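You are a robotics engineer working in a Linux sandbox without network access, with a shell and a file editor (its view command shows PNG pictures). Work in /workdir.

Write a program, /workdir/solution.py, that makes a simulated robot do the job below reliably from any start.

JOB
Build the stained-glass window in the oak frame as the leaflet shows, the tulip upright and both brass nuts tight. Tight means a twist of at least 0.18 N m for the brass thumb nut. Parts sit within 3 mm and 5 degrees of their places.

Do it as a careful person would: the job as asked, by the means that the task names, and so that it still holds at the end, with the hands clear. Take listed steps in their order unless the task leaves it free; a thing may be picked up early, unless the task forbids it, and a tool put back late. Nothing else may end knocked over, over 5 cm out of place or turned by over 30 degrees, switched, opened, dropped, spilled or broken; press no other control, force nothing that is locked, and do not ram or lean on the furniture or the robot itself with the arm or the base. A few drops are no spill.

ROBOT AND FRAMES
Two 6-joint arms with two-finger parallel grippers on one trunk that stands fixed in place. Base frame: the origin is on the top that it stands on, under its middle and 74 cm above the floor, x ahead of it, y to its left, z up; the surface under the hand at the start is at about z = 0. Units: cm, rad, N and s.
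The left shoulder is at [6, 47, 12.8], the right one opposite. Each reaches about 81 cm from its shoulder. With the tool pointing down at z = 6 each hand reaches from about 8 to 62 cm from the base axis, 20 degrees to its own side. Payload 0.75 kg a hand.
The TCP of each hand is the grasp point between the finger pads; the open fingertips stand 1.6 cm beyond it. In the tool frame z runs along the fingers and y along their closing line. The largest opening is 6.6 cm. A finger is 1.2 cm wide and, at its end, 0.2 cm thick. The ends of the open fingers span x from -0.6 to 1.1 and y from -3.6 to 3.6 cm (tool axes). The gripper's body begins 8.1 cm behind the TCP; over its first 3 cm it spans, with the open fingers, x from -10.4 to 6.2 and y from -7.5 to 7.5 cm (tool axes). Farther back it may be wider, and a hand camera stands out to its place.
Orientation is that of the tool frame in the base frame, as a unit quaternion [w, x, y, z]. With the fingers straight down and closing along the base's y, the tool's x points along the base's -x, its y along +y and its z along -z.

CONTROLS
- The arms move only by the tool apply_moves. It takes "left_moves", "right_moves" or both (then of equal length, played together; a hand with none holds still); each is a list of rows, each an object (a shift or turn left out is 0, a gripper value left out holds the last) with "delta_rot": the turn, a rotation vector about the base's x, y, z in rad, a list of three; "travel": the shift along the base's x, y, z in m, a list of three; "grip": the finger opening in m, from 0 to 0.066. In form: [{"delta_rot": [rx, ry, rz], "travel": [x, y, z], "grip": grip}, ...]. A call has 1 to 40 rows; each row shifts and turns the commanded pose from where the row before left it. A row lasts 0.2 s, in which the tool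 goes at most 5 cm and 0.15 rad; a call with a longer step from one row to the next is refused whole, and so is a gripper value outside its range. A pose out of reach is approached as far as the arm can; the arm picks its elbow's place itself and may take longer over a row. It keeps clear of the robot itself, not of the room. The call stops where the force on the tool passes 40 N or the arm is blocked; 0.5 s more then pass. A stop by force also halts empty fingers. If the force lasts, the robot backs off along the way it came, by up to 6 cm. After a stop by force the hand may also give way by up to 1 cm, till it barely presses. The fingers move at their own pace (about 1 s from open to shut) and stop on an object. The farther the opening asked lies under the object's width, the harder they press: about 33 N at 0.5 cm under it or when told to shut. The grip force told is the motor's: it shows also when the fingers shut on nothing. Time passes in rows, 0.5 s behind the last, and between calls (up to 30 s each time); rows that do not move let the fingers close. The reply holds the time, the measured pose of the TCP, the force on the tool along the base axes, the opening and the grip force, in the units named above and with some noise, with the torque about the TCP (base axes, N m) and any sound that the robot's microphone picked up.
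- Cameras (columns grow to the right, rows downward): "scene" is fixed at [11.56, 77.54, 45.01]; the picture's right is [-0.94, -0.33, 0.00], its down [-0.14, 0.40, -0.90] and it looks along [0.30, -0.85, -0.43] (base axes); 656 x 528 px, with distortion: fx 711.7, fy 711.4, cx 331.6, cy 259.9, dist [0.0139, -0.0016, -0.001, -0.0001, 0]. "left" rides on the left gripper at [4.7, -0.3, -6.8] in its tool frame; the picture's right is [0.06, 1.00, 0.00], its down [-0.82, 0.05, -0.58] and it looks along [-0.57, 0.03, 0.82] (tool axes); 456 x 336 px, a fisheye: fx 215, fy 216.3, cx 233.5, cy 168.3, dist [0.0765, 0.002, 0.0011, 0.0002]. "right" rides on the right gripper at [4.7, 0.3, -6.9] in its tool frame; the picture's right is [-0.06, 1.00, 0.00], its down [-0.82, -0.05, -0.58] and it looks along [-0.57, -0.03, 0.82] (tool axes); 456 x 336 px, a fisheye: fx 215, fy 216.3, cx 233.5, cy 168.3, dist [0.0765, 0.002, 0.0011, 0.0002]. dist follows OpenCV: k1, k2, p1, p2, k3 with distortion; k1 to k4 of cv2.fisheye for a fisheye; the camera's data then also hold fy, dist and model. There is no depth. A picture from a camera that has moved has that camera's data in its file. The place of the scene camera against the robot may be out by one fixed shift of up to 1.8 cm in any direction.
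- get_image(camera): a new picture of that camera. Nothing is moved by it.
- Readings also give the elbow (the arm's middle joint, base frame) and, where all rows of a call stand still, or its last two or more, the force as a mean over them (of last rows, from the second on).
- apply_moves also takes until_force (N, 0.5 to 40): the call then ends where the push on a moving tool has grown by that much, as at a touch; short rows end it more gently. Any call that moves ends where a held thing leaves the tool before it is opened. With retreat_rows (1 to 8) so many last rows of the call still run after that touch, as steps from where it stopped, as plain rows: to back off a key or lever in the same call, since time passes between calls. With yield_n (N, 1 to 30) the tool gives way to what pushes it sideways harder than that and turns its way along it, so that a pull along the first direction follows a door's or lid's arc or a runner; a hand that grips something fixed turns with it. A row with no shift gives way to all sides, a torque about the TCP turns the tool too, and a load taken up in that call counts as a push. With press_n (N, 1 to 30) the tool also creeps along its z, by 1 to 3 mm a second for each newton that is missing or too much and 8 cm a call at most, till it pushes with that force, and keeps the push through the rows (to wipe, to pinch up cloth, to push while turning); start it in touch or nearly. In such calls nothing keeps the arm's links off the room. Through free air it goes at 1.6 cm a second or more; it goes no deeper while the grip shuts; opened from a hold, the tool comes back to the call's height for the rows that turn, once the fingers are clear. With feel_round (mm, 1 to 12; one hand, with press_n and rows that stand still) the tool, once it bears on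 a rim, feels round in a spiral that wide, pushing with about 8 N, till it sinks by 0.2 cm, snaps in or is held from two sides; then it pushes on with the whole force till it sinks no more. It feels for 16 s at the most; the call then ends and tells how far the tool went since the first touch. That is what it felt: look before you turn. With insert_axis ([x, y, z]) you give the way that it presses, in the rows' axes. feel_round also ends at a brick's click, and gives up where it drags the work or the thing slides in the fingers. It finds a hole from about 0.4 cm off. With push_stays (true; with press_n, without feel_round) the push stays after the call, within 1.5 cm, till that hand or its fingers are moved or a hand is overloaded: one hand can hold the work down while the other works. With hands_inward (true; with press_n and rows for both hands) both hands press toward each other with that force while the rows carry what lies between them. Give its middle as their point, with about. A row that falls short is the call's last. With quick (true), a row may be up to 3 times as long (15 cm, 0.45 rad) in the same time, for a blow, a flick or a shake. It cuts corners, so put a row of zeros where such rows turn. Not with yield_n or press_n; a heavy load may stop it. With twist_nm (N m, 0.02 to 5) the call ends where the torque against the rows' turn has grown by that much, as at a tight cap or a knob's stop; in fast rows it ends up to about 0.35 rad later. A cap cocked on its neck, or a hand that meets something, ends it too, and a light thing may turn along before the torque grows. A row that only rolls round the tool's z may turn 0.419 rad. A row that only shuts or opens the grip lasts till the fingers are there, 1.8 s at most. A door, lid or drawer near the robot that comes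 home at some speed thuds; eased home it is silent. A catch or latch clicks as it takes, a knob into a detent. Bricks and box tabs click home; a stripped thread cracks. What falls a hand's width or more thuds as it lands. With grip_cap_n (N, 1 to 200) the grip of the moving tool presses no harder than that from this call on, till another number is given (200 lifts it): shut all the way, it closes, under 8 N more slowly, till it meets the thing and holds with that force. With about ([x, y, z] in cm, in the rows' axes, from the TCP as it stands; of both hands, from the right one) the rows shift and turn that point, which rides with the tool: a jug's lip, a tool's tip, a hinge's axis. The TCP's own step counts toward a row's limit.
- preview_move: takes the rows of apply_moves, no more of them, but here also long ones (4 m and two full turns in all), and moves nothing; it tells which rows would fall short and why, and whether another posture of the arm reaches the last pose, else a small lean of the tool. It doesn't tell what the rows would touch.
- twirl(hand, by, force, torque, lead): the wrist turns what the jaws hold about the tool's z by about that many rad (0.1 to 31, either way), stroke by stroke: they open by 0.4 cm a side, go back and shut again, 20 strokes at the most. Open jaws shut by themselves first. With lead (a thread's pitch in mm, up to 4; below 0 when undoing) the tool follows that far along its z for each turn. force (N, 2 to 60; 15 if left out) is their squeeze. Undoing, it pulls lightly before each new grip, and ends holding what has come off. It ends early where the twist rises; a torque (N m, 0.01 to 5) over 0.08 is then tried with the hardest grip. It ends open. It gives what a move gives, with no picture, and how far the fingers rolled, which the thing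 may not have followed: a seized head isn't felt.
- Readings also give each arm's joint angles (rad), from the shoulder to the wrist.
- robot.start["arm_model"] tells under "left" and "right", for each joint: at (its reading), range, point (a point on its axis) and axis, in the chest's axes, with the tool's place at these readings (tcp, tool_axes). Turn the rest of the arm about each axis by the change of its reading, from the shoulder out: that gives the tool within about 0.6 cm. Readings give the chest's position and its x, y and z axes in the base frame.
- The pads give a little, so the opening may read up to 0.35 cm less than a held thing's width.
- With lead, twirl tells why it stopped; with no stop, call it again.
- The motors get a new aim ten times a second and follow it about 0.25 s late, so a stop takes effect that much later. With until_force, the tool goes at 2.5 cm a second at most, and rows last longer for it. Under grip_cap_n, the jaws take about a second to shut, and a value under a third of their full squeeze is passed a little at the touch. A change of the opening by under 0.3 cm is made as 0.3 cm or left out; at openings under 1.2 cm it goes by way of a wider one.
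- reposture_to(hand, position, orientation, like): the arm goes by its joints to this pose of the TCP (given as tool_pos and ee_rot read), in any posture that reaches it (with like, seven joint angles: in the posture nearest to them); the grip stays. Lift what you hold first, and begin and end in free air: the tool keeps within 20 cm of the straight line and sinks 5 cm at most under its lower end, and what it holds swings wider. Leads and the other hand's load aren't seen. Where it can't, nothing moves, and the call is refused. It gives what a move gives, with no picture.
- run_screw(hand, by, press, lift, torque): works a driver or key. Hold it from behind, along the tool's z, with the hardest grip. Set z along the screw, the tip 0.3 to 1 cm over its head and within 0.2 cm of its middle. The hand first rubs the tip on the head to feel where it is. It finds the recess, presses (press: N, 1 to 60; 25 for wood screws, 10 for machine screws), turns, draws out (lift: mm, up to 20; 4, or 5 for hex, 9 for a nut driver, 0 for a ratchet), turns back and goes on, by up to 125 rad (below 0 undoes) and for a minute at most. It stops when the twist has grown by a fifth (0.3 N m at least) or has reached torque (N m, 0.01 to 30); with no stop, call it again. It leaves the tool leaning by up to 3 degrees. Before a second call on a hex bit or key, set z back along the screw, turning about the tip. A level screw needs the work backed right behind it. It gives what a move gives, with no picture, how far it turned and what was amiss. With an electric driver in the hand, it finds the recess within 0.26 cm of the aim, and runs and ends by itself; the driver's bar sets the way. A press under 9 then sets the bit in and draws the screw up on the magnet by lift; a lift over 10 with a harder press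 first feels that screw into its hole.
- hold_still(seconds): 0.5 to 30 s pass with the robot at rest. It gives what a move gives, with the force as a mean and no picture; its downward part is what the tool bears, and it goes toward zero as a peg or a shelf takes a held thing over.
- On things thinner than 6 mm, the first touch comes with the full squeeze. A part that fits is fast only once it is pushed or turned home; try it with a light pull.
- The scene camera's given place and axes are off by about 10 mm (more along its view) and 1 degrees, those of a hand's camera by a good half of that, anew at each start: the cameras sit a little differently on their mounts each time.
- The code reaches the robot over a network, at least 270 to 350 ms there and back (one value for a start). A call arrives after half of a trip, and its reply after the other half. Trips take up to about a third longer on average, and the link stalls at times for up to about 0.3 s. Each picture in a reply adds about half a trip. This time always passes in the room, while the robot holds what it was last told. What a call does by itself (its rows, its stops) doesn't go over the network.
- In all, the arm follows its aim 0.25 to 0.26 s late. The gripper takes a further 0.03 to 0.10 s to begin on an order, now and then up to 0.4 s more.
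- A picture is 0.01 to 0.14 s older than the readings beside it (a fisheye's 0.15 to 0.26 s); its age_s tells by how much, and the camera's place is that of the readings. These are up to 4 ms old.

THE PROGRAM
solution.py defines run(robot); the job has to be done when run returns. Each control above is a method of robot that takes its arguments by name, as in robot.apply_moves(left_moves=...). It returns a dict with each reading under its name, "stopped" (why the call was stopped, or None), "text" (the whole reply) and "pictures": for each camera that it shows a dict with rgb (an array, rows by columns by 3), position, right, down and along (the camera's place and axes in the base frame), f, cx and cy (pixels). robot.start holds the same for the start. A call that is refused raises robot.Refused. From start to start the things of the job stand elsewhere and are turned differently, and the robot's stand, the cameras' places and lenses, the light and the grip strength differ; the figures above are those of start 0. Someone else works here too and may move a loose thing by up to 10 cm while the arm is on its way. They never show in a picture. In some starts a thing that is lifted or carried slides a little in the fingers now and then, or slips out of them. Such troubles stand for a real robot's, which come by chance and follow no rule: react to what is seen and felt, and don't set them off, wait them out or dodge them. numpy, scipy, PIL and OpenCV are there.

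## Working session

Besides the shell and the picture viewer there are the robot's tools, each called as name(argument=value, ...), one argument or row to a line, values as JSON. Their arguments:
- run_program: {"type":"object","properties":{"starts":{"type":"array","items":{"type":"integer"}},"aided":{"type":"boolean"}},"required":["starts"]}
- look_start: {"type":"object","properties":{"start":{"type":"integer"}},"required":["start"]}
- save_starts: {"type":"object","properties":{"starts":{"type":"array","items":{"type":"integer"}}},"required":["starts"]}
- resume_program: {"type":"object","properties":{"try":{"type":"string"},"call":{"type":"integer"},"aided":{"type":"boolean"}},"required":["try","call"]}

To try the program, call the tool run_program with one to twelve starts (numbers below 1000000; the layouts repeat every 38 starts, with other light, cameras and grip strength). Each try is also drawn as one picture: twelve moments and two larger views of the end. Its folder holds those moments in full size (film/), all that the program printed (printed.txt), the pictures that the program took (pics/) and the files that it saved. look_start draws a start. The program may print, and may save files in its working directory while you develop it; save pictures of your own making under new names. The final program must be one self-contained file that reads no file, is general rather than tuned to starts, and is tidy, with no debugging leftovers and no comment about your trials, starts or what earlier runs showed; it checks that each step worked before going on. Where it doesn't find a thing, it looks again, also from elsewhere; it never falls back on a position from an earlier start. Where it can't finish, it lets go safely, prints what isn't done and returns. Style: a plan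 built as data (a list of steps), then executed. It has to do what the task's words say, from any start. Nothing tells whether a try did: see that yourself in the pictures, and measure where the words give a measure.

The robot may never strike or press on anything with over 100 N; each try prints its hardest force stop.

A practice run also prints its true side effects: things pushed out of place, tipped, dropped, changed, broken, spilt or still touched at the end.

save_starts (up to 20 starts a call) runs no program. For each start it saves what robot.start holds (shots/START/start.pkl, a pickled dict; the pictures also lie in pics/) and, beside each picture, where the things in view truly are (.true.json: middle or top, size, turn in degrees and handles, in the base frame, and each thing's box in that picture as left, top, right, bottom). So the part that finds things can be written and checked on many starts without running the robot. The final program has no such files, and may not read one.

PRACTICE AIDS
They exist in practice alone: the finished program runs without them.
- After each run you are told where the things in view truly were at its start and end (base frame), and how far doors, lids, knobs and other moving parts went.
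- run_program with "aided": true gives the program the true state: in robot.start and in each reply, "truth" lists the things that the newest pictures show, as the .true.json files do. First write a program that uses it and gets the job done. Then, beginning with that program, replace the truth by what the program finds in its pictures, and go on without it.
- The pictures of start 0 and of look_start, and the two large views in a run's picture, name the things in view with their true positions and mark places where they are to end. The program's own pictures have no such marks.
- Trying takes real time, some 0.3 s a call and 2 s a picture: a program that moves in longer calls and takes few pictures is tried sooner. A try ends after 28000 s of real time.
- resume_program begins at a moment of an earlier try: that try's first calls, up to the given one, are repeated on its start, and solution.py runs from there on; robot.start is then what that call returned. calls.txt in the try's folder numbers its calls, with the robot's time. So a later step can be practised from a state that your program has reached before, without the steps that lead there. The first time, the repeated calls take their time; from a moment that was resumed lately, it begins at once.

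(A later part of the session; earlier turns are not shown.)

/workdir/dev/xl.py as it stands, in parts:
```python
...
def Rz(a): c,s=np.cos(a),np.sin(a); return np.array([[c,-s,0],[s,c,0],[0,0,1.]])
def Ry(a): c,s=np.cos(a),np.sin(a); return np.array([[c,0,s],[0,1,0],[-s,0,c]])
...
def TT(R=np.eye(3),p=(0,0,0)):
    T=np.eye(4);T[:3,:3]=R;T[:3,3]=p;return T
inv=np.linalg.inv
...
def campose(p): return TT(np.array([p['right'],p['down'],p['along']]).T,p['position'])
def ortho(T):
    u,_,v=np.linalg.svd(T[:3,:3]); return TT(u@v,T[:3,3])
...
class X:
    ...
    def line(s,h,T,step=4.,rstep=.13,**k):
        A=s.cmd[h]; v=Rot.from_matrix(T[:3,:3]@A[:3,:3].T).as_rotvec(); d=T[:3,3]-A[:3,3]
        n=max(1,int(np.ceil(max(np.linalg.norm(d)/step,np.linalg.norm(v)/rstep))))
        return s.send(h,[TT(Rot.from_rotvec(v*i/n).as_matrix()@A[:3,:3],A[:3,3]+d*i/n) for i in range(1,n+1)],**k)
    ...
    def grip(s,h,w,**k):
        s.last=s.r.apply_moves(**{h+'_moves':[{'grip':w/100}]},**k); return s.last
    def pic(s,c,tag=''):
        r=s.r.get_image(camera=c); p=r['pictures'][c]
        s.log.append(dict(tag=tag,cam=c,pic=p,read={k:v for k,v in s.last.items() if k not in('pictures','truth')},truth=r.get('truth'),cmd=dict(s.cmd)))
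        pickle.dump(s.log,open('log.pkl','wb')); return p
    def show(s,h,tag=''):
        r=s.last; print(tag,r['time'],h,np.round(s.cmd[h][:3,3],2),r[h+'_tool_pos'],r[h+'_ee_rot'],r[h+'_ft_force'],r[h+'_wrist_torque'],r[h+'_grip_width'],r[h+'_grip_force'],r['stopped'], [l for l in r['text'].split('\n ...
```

run_program(
  starts=[0],
  aided=true,
)

```text
start 0: the program ran to its end; ended at 54 s after 40 calls; force stops 0; side effects: none; picture: runs/005_start0/film.png
truly, at the start (base frame, cm): oak frame middle [36.8, -0.4, 11.0], turned -92.0 degrees; long lead strip middle [47.7, -19.9, 10.0], turned -90.0 degrees; long lead strip middle [47.7, -25.8, 10.0], turned -90.0 degrees; short lead strip middle [28.1, 8.2, 0.6], turned 92.0 degrees; short lead strip middle [19.1, -16.3, 0.6], turned -165.0 degrees; short lead strip middle [19.7, -3.6, 0.6], turned 44.0 degrees; blue pane middle [38.2, 26.2, 4.6], turned -79.0 degrees; leaf pane middle [28.3, 33.1, 4.6], turned -79.0 degrees; blue pane middle [20.0, 31.6, 4.6], turned -79.0 degrees; amber pane middle [29.9, 24.7, 4.6], turned -79.0 degrees; tulip pane middle [21.5, 23.1, 4.6], turned -79.0 degrees; amber pane middle [36.7, 34.7, 4.6], turned -79.0 degrees; top rail middle [37.4, -31.0, 1.8], turned 0.0 degrees; brass thumb nut middle [27.7, -39.6, 1.5], turned 78.0 degrees; brass thumb nut middle [14.2, -4.8, 1.5], turned 6.0 degrees; window leaflet middle [57.4, 17.5, 13.3], turned -88.0 degrees
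truly, at the end (base frame, cm): oak frame middle [36.8, -0.4, 11.0], turned -92.0 degrees; long lead strip middle [38.6, -29.0, 10.0], turned -90.0 degrees; long lead strip middle [38.6, -34.9, 10.0], turned -90.0 degrees; short lead strip middle [28.1, 8.2, 0.6], turned 92.0 degrees; short lead strip middle [19.1, -16.3, 0.6], turned -165.0 degrees; short lead strip middle [19.7, -3.6, 0.6], turned 44.0 degrees; blue pane middle [38.2, 26.2, 4.6], turned -79.0 degrees; leaf pane middle [28.3, 33.1, 4.6], turned -79.0 degrees; blue pane middle [20.0, 31.6, 4.6], turned -79.0 degrees; amber pane middle [29.9, 24.7, 4.6], turned -79.0 degrees; tulip pane middle [21.5, 23.1, 4.6], turned -79.0 degrees; amber pane middle [36.7, 34.7, 4.6], turned -79.0 degrees; top rail middle [28.5, -40.1, 1.8], turned 0.0 degrees; brass thumb nut middle [14.2, -4.8, 1.5], turned 6.0 degrees; window leaflet middle [57.4, 17.5, 13.3], turned -88.0 degrees; pane rack middle [29.1, 28.9, 1.0], turned -79.0 degrees
.4 right [36.6 -6.6 25. ] [36.98, -6.54, 24.17] [0.039, -0.702, 0.707, 0.069] [9.0, 9.9, 4.2] [-0.22, 0.08, 0.01] 6.6 0.0 None []
long1 13.0 right [ 47. -20.  25.] [47.18, -19.74, 24.28] [0.117, -0.175, 0.977, 0.025] [6.2, 4.5, 2.2] [-0.02, 0.12, 0.0] 6.6 0.1 None []
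long2 15.5 right [ 47.7 -22.8  22. ] [47.51, -22.77, 22.24] [0.001, -0.003, 1.0, 0.002] [-8.3, -5.0, -4.1] [0.09, -0.17, -0.02] 6.6 0.1 None []
long3 17.6 right [ 50. -23.  22.] [49.78, -22.96, 22.19] [-0.086, 0.003, 0.996, 0.005] [-8.1, -4.4, -4.4] [0.06, -0.19, -0.06] 6.6 0.1 None []
up 20.4 right [ 37. -28.  25.] [37.23, -28.01, 25.01] [-0.007, 0.0, 1.0, 0.002] [6.2, 4.6, 3.2] [-0.03, 0.19, 0.01] 6.6 0.1 None []
board 22.7 right [ 36. -28.  12.] [36.27, -28.05, 12.89] [0.003, 0.001, 1.0, 0.007] [0.1, 0.2, 2.7] [-0.08, 0.18, -0.02] 6.6 0.0 None []
board2 24.9 right [ 41. -23.   7.] [40.93, -23.36, 7.87] [0.09, 0.011, 0.996, 0.006] [-5.5, -5.5, 5.6] [0.0, -0.37, -0.24] 6.6 0.1 None []
rail 27.4 right [ 30. -31.   6.] [31.42, -29.79, 8.75] [0.046, -0.039, 0.998, 0.02] [12.3, 8.7, 25.4] [-1.03, -1.29, 0.55] 6.6 0.1 None []
rail2 29.5 right [ 28.  -38.    5.5] [29.57, -36.17, 8.58] [0.055, -0.077, 0.995, 0.019] [11.1, 15.5, 31.4] [-1.33, -1.91, 0.92] 6.6 0.1 None []
up 32.3 right [ 22. -20.  12.] [21.72, -20.07, 12.45] [0.003, 0.0, 1.0, 0.005] [-1.8, -4.2, -1.5] [0.21, -0.05, -0.02] 6.6 0.1 None []
short 34.6 right [ 19.1 -16.3   3.5] [18.92, -16.36, 4.2] [0.005, -0.129, 0.992, 0.008] [-0.5, 1.0, 3.7] [-0.21, 0.02, 0.01] 6.6 0.2 None []
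short2 36.6 right [ 22.  -15.5   3.5] [21.6, -15.85, 4.06] [0.004, -0.13, 0.991, 0.005] [-2.2, -4.6, -0.3] [0.1, -0.09, 0.05] 6.6 0.0 None []
short3 40.7 right [ 19.1 -16.3   3.5] [19.02, -16.73, 3.62] [0.014, 0.791, -0.612, -0.007] [2.9, 4.8, -2.2] [-0.02, 0.04, -0.02] 6.6 0.1 None []
short4 43.7 right [ 19.1 -16.3   3.5] [18.96, -16.71, 3.69] [0.103, -0.495, 0.86, 0.069] [2.7, 5.3, -0.8] [-0.14, 0.14, -0.04] 6.6 0.0 None []
up 47.0 right [ 20. -10.  12.] [19.81, -10.42, 12.44] [0.004, -0.001, 1.0, -0.001] [-1.8, -5.8, -0.8] [0.2, -0.1, 0.01] 6.6 0.1 None []
frame 49.6 right [27. -4. 12.] [27.09, -4.51, 12.32] [0.256, -0.088, 0.962, 0.021] [-2.4, -5.5, -0.2] [-0.14, 0.09, -0.11] 6.6 0.1 None []
frame2 51.7 right [33. -2.  8.] [32.9, -2.76, 8.07] [0.256, -0.087, 0.962, 0.022] [-2.6, -6.0, 1.2] [-0.18, 0.06, -0.12] 6.6 0.0 None []
frame3 53.7 right [25. -6. 18.] [28.08, -4.12, 13.46] [0.352, -0.136, 0.925, 0.038] [2.2, 7.2, -1.6] [0.1, 0.08, 0.02] 6.6 0.2 None []
```

```bash
cd /workdir; cat > dev/sheet.py <<'E'
import sys,pickle,cv2,numpy as np
run=sys.argv[1]; s=float(sys.argv[2]); n=int(sys.argv[3]); ids=[int(a) for a in sys.argv[4:]]
L=pickle.load(open(f'{run}/log.pkl','rb'))
ims=[]
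for i in ids or range(len(L)):
    im=cv2.resize(np.ascontiguousarray(L[i]['pic']['rgb'][:,:,::-1]),None,fx=s,fy=s,interpolation=cv2.INTER_CUBIC)
    cv2.putText(im,f"{i} {L[i]['tag']}",(5,20),0,0.6,(0,0,255),2); ims.append(im)
H=max(i.shape[0] for i in ims);W=max(i.shape[1] for i in ims)
ims=[cv2.copyMakeBorder(i,0,H-i.shape[0],0,W-i.shape[1],0) for i in ims]
while len(ims)%n: ims.append(ims[0]*0)
cv2.imwrite('/workdir/tmp/s.png',np.vstack([np.hstack(ims[i:i+n]) for i in range(0,len(ims),n)]))
E
python3 dev/sheet.py runs/005_start0 1 4
```

```text
(no output)
```

View /workdir/tmp/s.png

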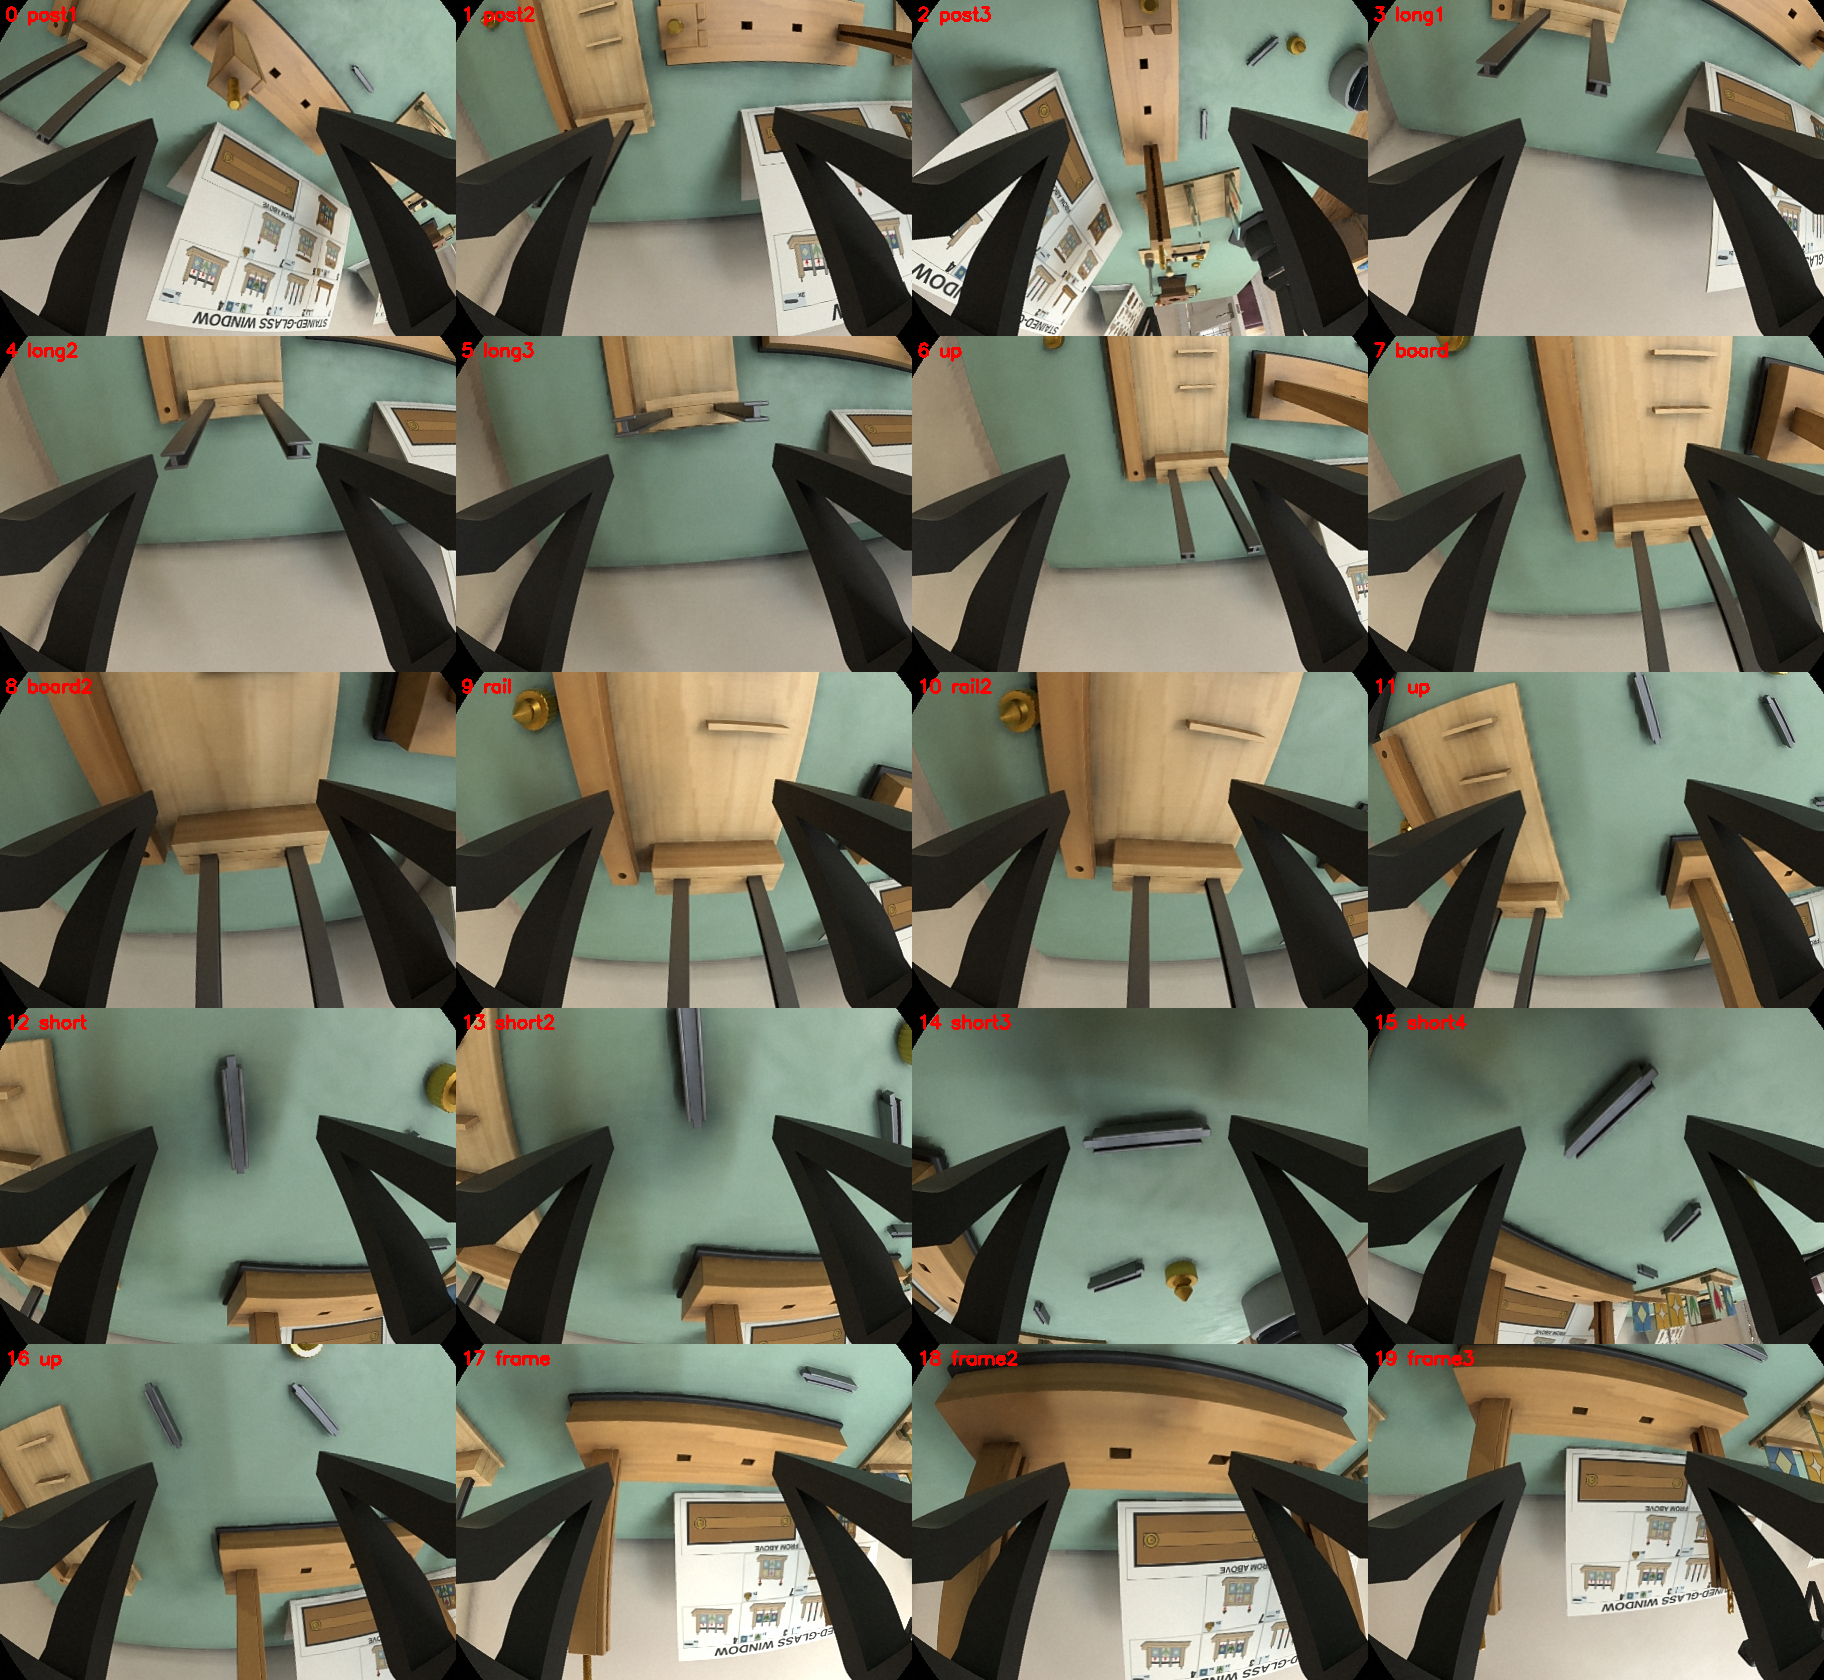

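View /workdir/runs/005_start0/film.png

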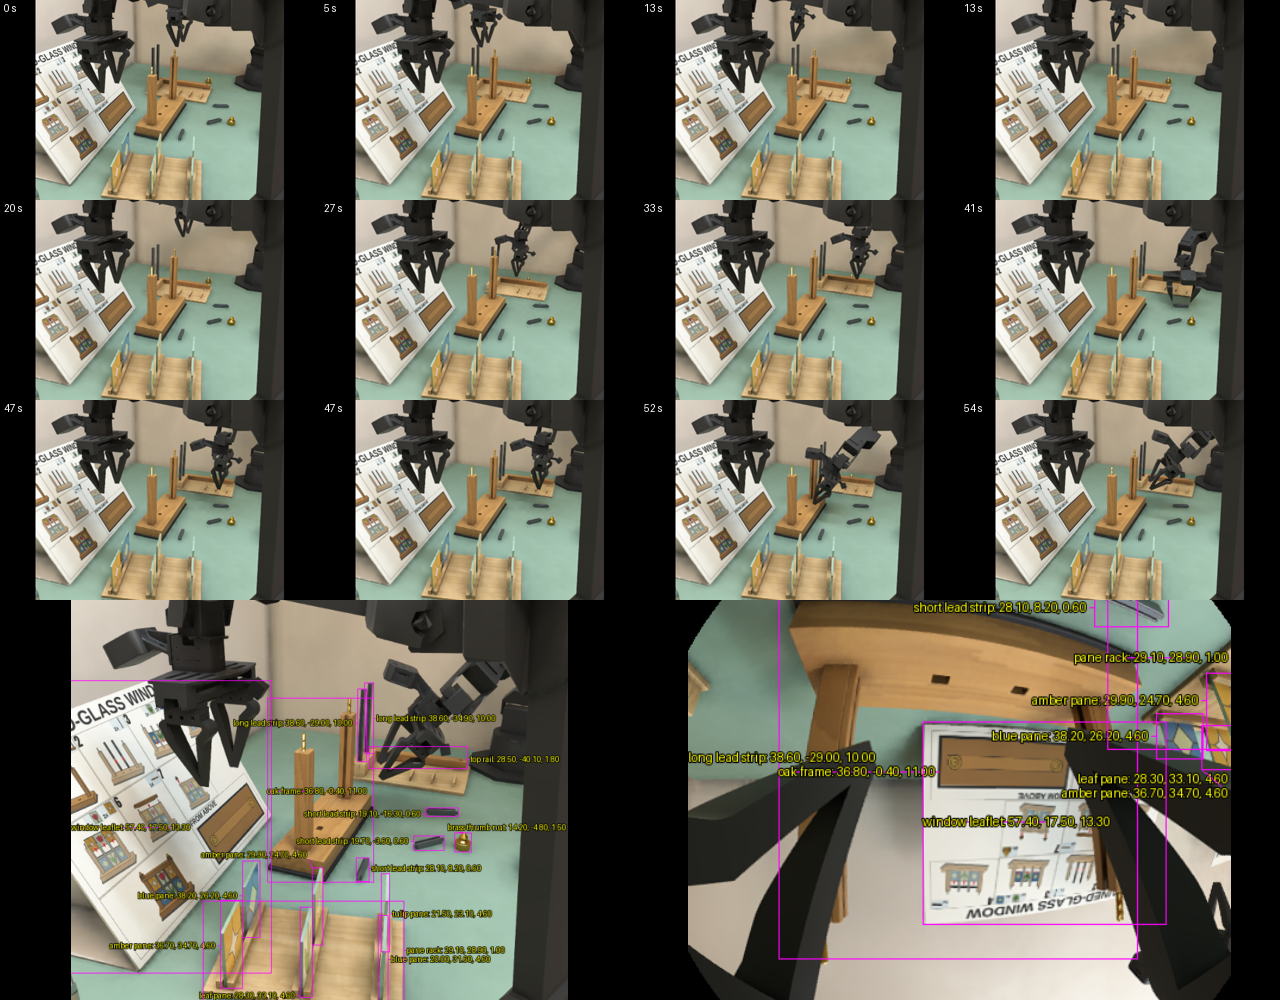

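```bash
cd /workdir; cat > dev/zoom.py <<'E'
import sys,pickle,cv2,numpy as np
# usage: run size scale ncol  idx,x,y ...
run=sys.argv[1]; w=int(sys.argv[2]); s=int(sys.argv[3]); n=int(sys.argv[4])
L=pickle.load(open(f'{run}/log.pkl','rb'))
ims=[]
for a in sys.argv[5:]:
    i,x,y=[int(b) for b in a.split(',')]
    im=cv2.copyMakeBorder(np.ascontiguousarray(L[i]['pic']['rgb'][:,:,::-1]),w,w,w,w,0)[y+w-w//2:y+2*w-w//2,x+w-w//2:x+2*w-w//2]
    im=(255*(im/255.)**.7).astype(np.uint8)
    im=cv2.resize(im,None,fx=s,fy=s,interpolation=cv2.INTER_CUBIC)
    cv2.putText(im,f"{i} @{x-w//2},{y-w//2}",(5,20),0,0.6,(0,0,255),2); ims.append(im)
while len(ims)%n: ims.append(ims[0]*0)
cv2.imwrite('/workdir/tmp/z.png',np.vstack([np.hstack(ims[i:i+n]) for i in range(0,len(ims),n)]))
E
python3 dev/zoom.py runs/005_start0 72 7 3 1,230,36 2,236,30 0,236,76 5,290,74 4,292,104 3,122,58 12,232,70 12,238,150 15,265,75
```

```text
(no output)
```

View /workdir/tmp/z.png

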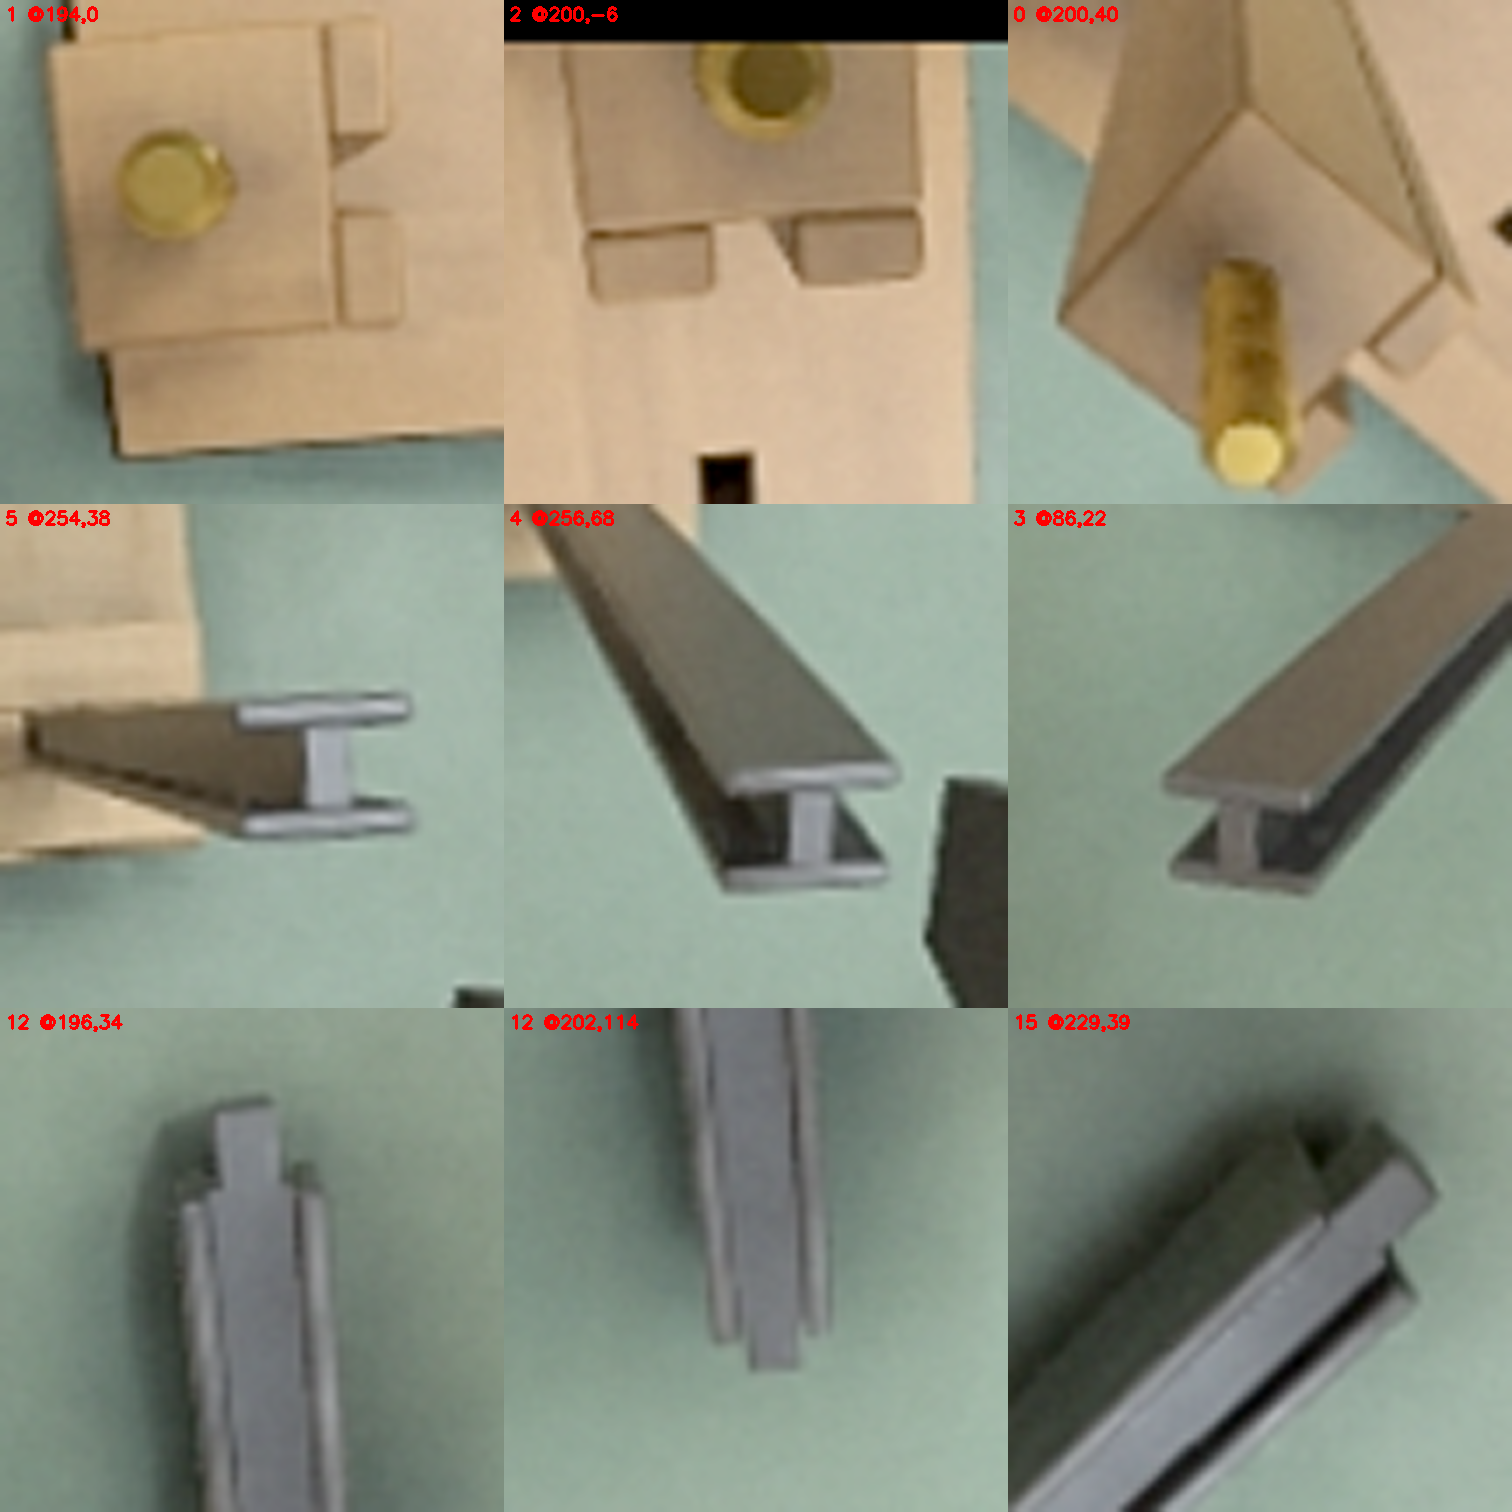

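```bash
cd /workdir
cat > dev/vis0.py <<'E'
from xl import *
import cv2
from scipy.ndimage import map_coordinates
class Cam:
    def __init__(s,p):
        s.rgb=p['rgb']; s.T=ortho(campose(p)); s.f=np.array([p['f'],p['fy']]); s.c=np.array([p['cx'],p['cy']]); s.k=np.array(p['dist']); s.fish=p['model']=='fisheye'
        s.im=s.rgb.astype(np.float32)
    def proj(s,P):
        x,y,z=P[...,0],P[...,1],P[...,2]
        if s.fish:
            r=np.hypot(x,y)+1e-9; t=np.arctan2(r,z); t2=t*t
            g=t*(1+t2*(s.k[0]+t2*(s.k[1]+t2*(s.k[2]+t2*s.k[3]))))/r
            return np.stack([x*g,y*g],-1)*s.f+s.c
        x=x/z;y=y/z;r2=x*x+y*y;k=s.k;g=1+r2*(k[0]+r2*(k[1]+r2*k[4]))
        return np.stack([x*g+2*k[2]*x*y+k[3]*(r2+2*x*x),y*g+k[2]*(r2+2*y*y)+2*k[3]*x*y],-1)*s.f+s.c
    def rays(s,uv):
        d=(np.asarray(uv,float)-s.c)/s.f
        if s.fish:
            r=np.linalg.norm(d,axis=-1)+1e-9;t=r.copy()
            for _ in range(8):
                t2=t*t;t=r/(1+t2*(s.k[0]+t2*(s.k[1]+t2*(s.k[2]+t2*s.k[3]))))
            return np.concatenate([d*(np.sin(t)/r)[...,None],np.cos(t)[...,None]],-1)
        r2=(d*d).sum(-1,keepdims=True); d=d/(1+s.k[0]*r2)
        v=np.concatenate([d,np.ones_like(d[...,:1])],-1); return v/np.linalg.norm(v,axis=-1,keepdims=True)
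def ap(T,P): return P@T[:3,:3].T+T[:3,3]
def ex(x): return TT(Rot.from_rotvec(x[3:]).as_matrix(),x[:3])
def lg(T): return np.r_[T[:3,3],Rot.from_matrix(T[:3,:3]).as_rotvec()]
def B(x0,x1,y0,y1,z0,z1): return [[min(x0,x1),min(y0,y1),z0],[max(x0,x1),max(y0,y1),z1]]
def edge_spec(boxes,step):
    """(box, frac(3), axis) for real edges"""
    bx=np.array(boxes);out=[]
    for i,(lo,hi) in enumerate(bx):
        for a in range(3):
            b,c=(a+1)%3,(a+2)%3;n=max(1,int(round((hi[a]-lo[a])/step)))
            for fb in(0,1):
                for fc in(0,1):
                    for t in (np.arange(n)+.5)/n:
                        f=np.zeros(3);f[a]=t;f[b]=fb;f[c]=fc;p=lo+f*(hi-lo);k=0
                        for sb in(-1,1):
                            for sc in(-1,1):
                                q=p.copy();q[b]+=sb*.02;q[c]+=sc*.02
                                k+=((q>bx[:,0])&(q<bx[:,1])).all(1).any()
                        if k in(1,3): out.append((i,*f,a,k))
    return np.array(out)
def edge_pts(boxes,spec):
    bx=np.array(boxes)[spec[:,0].astype(int)]; return bx[:,0]+spec[:,1:4]*(bx[:,1]-bx[:,0]),np.eye(3)[spec[:,4].astype(int)]
def visible(boxes,o,P,eps=.03):
    bx=np.array(boxes);d=P-o;L=np.linalg.norm(d,axis=1);d=d/L[:,None];d[np.abs(d)<1e-9]=1e-9
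    a=(bx[None,:,0]+.004-o)/d[:,None];b=(bx[None,:,1]-.004-o)/d[:,None]
    t0=np.minimum(a,b).max(2);t1=np.maximum(a,b).min(2)
    return ~((t0<t1)&(t0<L[:,None]-eps)&(t1>0)).any(1)
def finger_mask(cam):
    g=cv2.GaussianBlur(cam.im.max(2),(0,0),1)<62
    g=cv2.morphologyEx(g.astype(np.uint8),cv2.MORPH_OPEN,np.ones((9,9),np.uint8))
    return cv2.dilate(g,np.ones((9,9),np.uint8))>0
def measure(cam,uv,n,r):
    s=np.arange(-r-1,r+1.01,.25);t=np.stack([-n[:,1],n[:,0]],1);pr=0
    for o in(-1.5,0,1.5):
        q=(uv[:,None]+s[None,:,None]*n[:,None]+o*t[:,None]).astype(np.float32)
        pr=pr+cv2.remap(cam.im,q[...,0],q[...,1],cv2.INTER_CUBIC)/3
    g=np.linalg.norm(pr[:,4:]-pr[:,:-4],axis=2);s=s[2:-2]
    w=g*np.exp(-.5*(s/r)**2);pk=np.zeros_like(w);pk[:,1:-1]=np.where((g[:,1:-1]>=g[:,2:])&(g[:,1:-1]>=g[:,:-2]),w[:,1:-1],0)
    i=np.clip(pk.argmax(1),1,len(s)-2);j=np.arange(len(i));a,b,c=g[j,i-1],g[j,i],g[j,i+1]
    return s[i]+.25*np.clip(.5*(a-c)/(a-2*b+c-1e-6),-1,1),np.where(pk.max(1)>0,b,0)
def setup(cam,Tco,boxes,spec,mask=None,keep=None):
    P,D=edge_pts(boxes,spec);v=visible(boxes,inv(Tco)[:3,3],P);Pc=ap(Tco,P);uv=cam.proj(Pc);t=cam.proj(ap(Tco,P+.01*D))-uv
    t/=np.linalg.norm(t,axis=1,keepdims=True)+1e-12;n=np.stack([-t[:,1],t[:,0]],1);H,W=cam.rgb.shape[:2]
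    v&=(uv[:,0]>3)&(uv[:,0]<W-4)&(uv[:,1]>3)&(uv[:,1]<H-4)&(Pc[:,2]>0)
    if keep is not None: v&=keep
    if mask is not None:
        k=np.where(v)[0];v[k]=~mask[uv[k,1].astype(int),uv[k,0].astype(int)]
    return np.where(v)[0],P,uv,n
def draw(cam,items,s=3,mask=None):
    im=cv2.resize(np.ascontiguousarray(cam.rgb[:,:,::-1]),None,fx=s,fy=s,interpolation=cv2.INTER_CUBIC)
    for Tco,boxes in items:
        k,P,uv,n=setup(cam,Tco,boxes,edge_spec(boxes,.25),mask)
        for u in uv[k]: cv2.circle(im,tuple(np.round(((u+.5)*s-.5)*8).astype(int)),6,(255,0,255),-1,cv2.LINE_AA,3)
    return im
E
cat > dev/f1.py <<'E'
from vis0 import *
def frame(p):
    b=[B(-13.5,13.5,-4.8,4.8,0,p['mat']),B(-p['bl'],p['bl'],-p['bw'],p['bw'],p['mat'],p['bt'])]
    for s in(-1,1):
        b+=[B(s*p['pi'],s*p['po'],-p['pw'],p['pw'],p['bt'],p['pt'])]
        for t in(-1,1): b+=[B(s*p['li'],s*p['pi'],t*p['g'],t*p['pw'],p['bt'],p['lt'])]
    return b
P0=dict(mat=.4,bl=13.2,bw=4.5,bt=3.2,pi=9.6,po=11.8,pw=1.2,pt=19.,li=9.15,g=.3,lt=18.6)
if __name__=='__main__':
    L=pickle.load(open('../runs/005_start0/log.pkl','rb'));TF=TT(Rz(np.radians(-92)),[36.8,-.4,0])
    ims=[]
    for i in(0,1,2,17,18,11):
        c=Cam(L[i]['pic']);ims.append(draw(c,[(inv(c.T)@TF,frame(P0))],1))
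    cv2.imwrite('../tmp/s.png',np.vstack([np.hstack(ims[:3]),np.hstack(ims[3:])]))
E
cd dev; python3 f1.py
```

```text
(no output)
```

View /workdir/tmp/s.png

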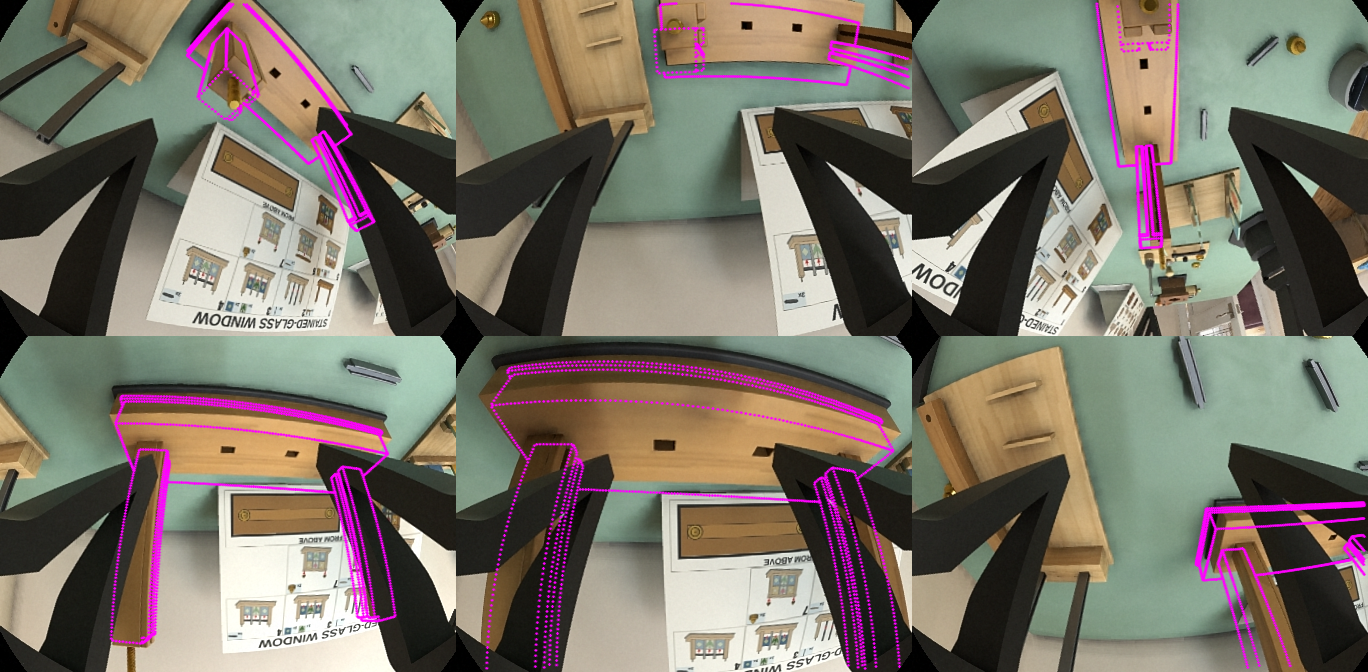

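```bash
cd /workdir; cat > solution.py <<'E'
import sys; sys.path.insert(0,'/workdir/dev')
from xl import *
D=np.radians
def at(p,yaw,lean=0,roll=0): return TT(Rz(D(yaw))@Ry(np.pi-D(lean))@Rz(D(roll)),p)
def run(robot):
    x=X(robot); n=int(os.getcwd().split('start')[-1]); t0=time.time(); print('begin',t0)
    def go(h,p,yaw,lean=0,roll=0,tag='',line=False,**k):
        r=(x.line if line else x.joint)(h,at(p,yaw,lean,roll),still=1,**k)
        if r is not None: x.show(h,tag)
    def view(h,tag,p,yaw,lean=0,roll=0,cam=None):
        go(h,p,yaw,lean,roll,tag); x.pic(cam or h,tag)
    R,L='right','left'
    if n==0:
        go(R,[30,-30,28],0)
        for yaw in (-107,-62,-17,73): view(L,'grip',[27,38,22],yaw,cam='scene')
        x.grip(L,0); x.show(L); x.pic('scene','closed'); x.pic(L,'closed')
        view(L,'grip',[27,38,22],-17,cam='scene'); x.grip(L,2); x.pic(L,'2cm'); x.grip(L,6.6)
        view(L,'f',[33,24,27],-90,10)
        view(L,'f',[37,13,25],-90,10)
        view(L,'f',[37,4,26],-90,25)
        view(L,'f',[27,12,24],-35,20)
        view(L,'f',[24,6,18],-20,20)
        view(L,'f',[22,3,10],-10,25)
        go(L,[24,8,24],-20,10);go(L,[28,30,26],0)
        view(R,'f',[36,-24,27],90,10)
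        view(R,'f',[36.5,-13,25],90,10)
        view(R,'f',[27,-14,24],35,20)
        view(R,'f',[24,-8,18],20,20)
        go(R,[30,-12,25],0,0)
        go(R,[36.4,-11.2,25],90,0,line=True)
        go(R,[36.4,-11.2,17.5],90,0,line=True,step=2)
        x.pic(R,'post'); x.grip(R,0); x.show(R); x.pic('scene','held')
        for i in range(8):
            T=x.cmd[R].copy();T[2,3]+=.5;x.line(R,T,still=2);x.show(R,'lift');print(x.last['right_mean force'],[t for t in x.last['truth'] if t['name']=='oak frame'])
        x.pic('scene','lifted')
        T=x.cmd[R].copy();T[2,3]-=4;x.line(R,T,step=.5);x.grip(R,6.6);x.pic('scene','down')
    else:
        go(L,[30,25,24],-90,45)
        go(R,[40,-22,27],0);go(R,[47.7,-25.8,24],0,10)
        go(R,[47.7,-25.8,24],60,10);go(R,[47.7,-25.8,24],90,0,grip=3.5);x.pic(R,'pre')
        go(R,[47.7,-25.8,19],90,0,line=True,step=1);x.pic(R,'pre2');x.grip(R,0);x.show(R);x.pic(R,'held')
        go(R,[47.7,-25.8,24],90,0,line=True,step=1);x.pic(R,'lifted');x.pic('scene','lifted')
        go(R,[30,-25,26],90,0,line=True)
        go(R,[24,-8,28],90,60);x.pic(R,'shown')
        go(L,[24,22,22],-90,35);x.pic(L,'end');x.pic('scene','end')
        go(L,[20,13,17],-80,35);x.pic(L,'end')
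        go(L,[26,30,26],-90,45)
        go(R,[24,-25,28],90,0);go(R,[47.7,-25.8,24],90,0,line=True);x.pic(R,'back')
        go(R,[47.7,-25.8,19],90,0,line=True,step=.5,until_force=8);x.pic(R,'back');x.grip(R,3.5);x.pic(R,'back')
        go(R,[47.7,-25.8,25],90,0,line=True,step=1);go(R,[33,-31,25],0,0,grip=5)
        go(R,[33,-31,8],0,0,line=True);x.pic(R,'rail')
        go(R,[35,-31,3],0,0,line=True,step=1);x.pic(R,'rail');x.grip(R,0);x.show(R)
        go(R,[35,-31,6],0,0,line=True,step=1);go(R,[25,-31,8],0,0,line=True);go(R,[25,-31,28],0,0,line=True);x.pic(R,'rail held')
        go(R,[24,-5,30],90,80,90);x.pic('scene','under')
        go(L,[24,14,28],-90,50);x.pic(L,'under')
        go(L,[18,5,29],-90,50);x.pic(L,'under')
        go(L,[30,5,34],-90,30);x.pic(L,'under')
    print('end',time.time()-t0)
E
```

```text
(no output)
```

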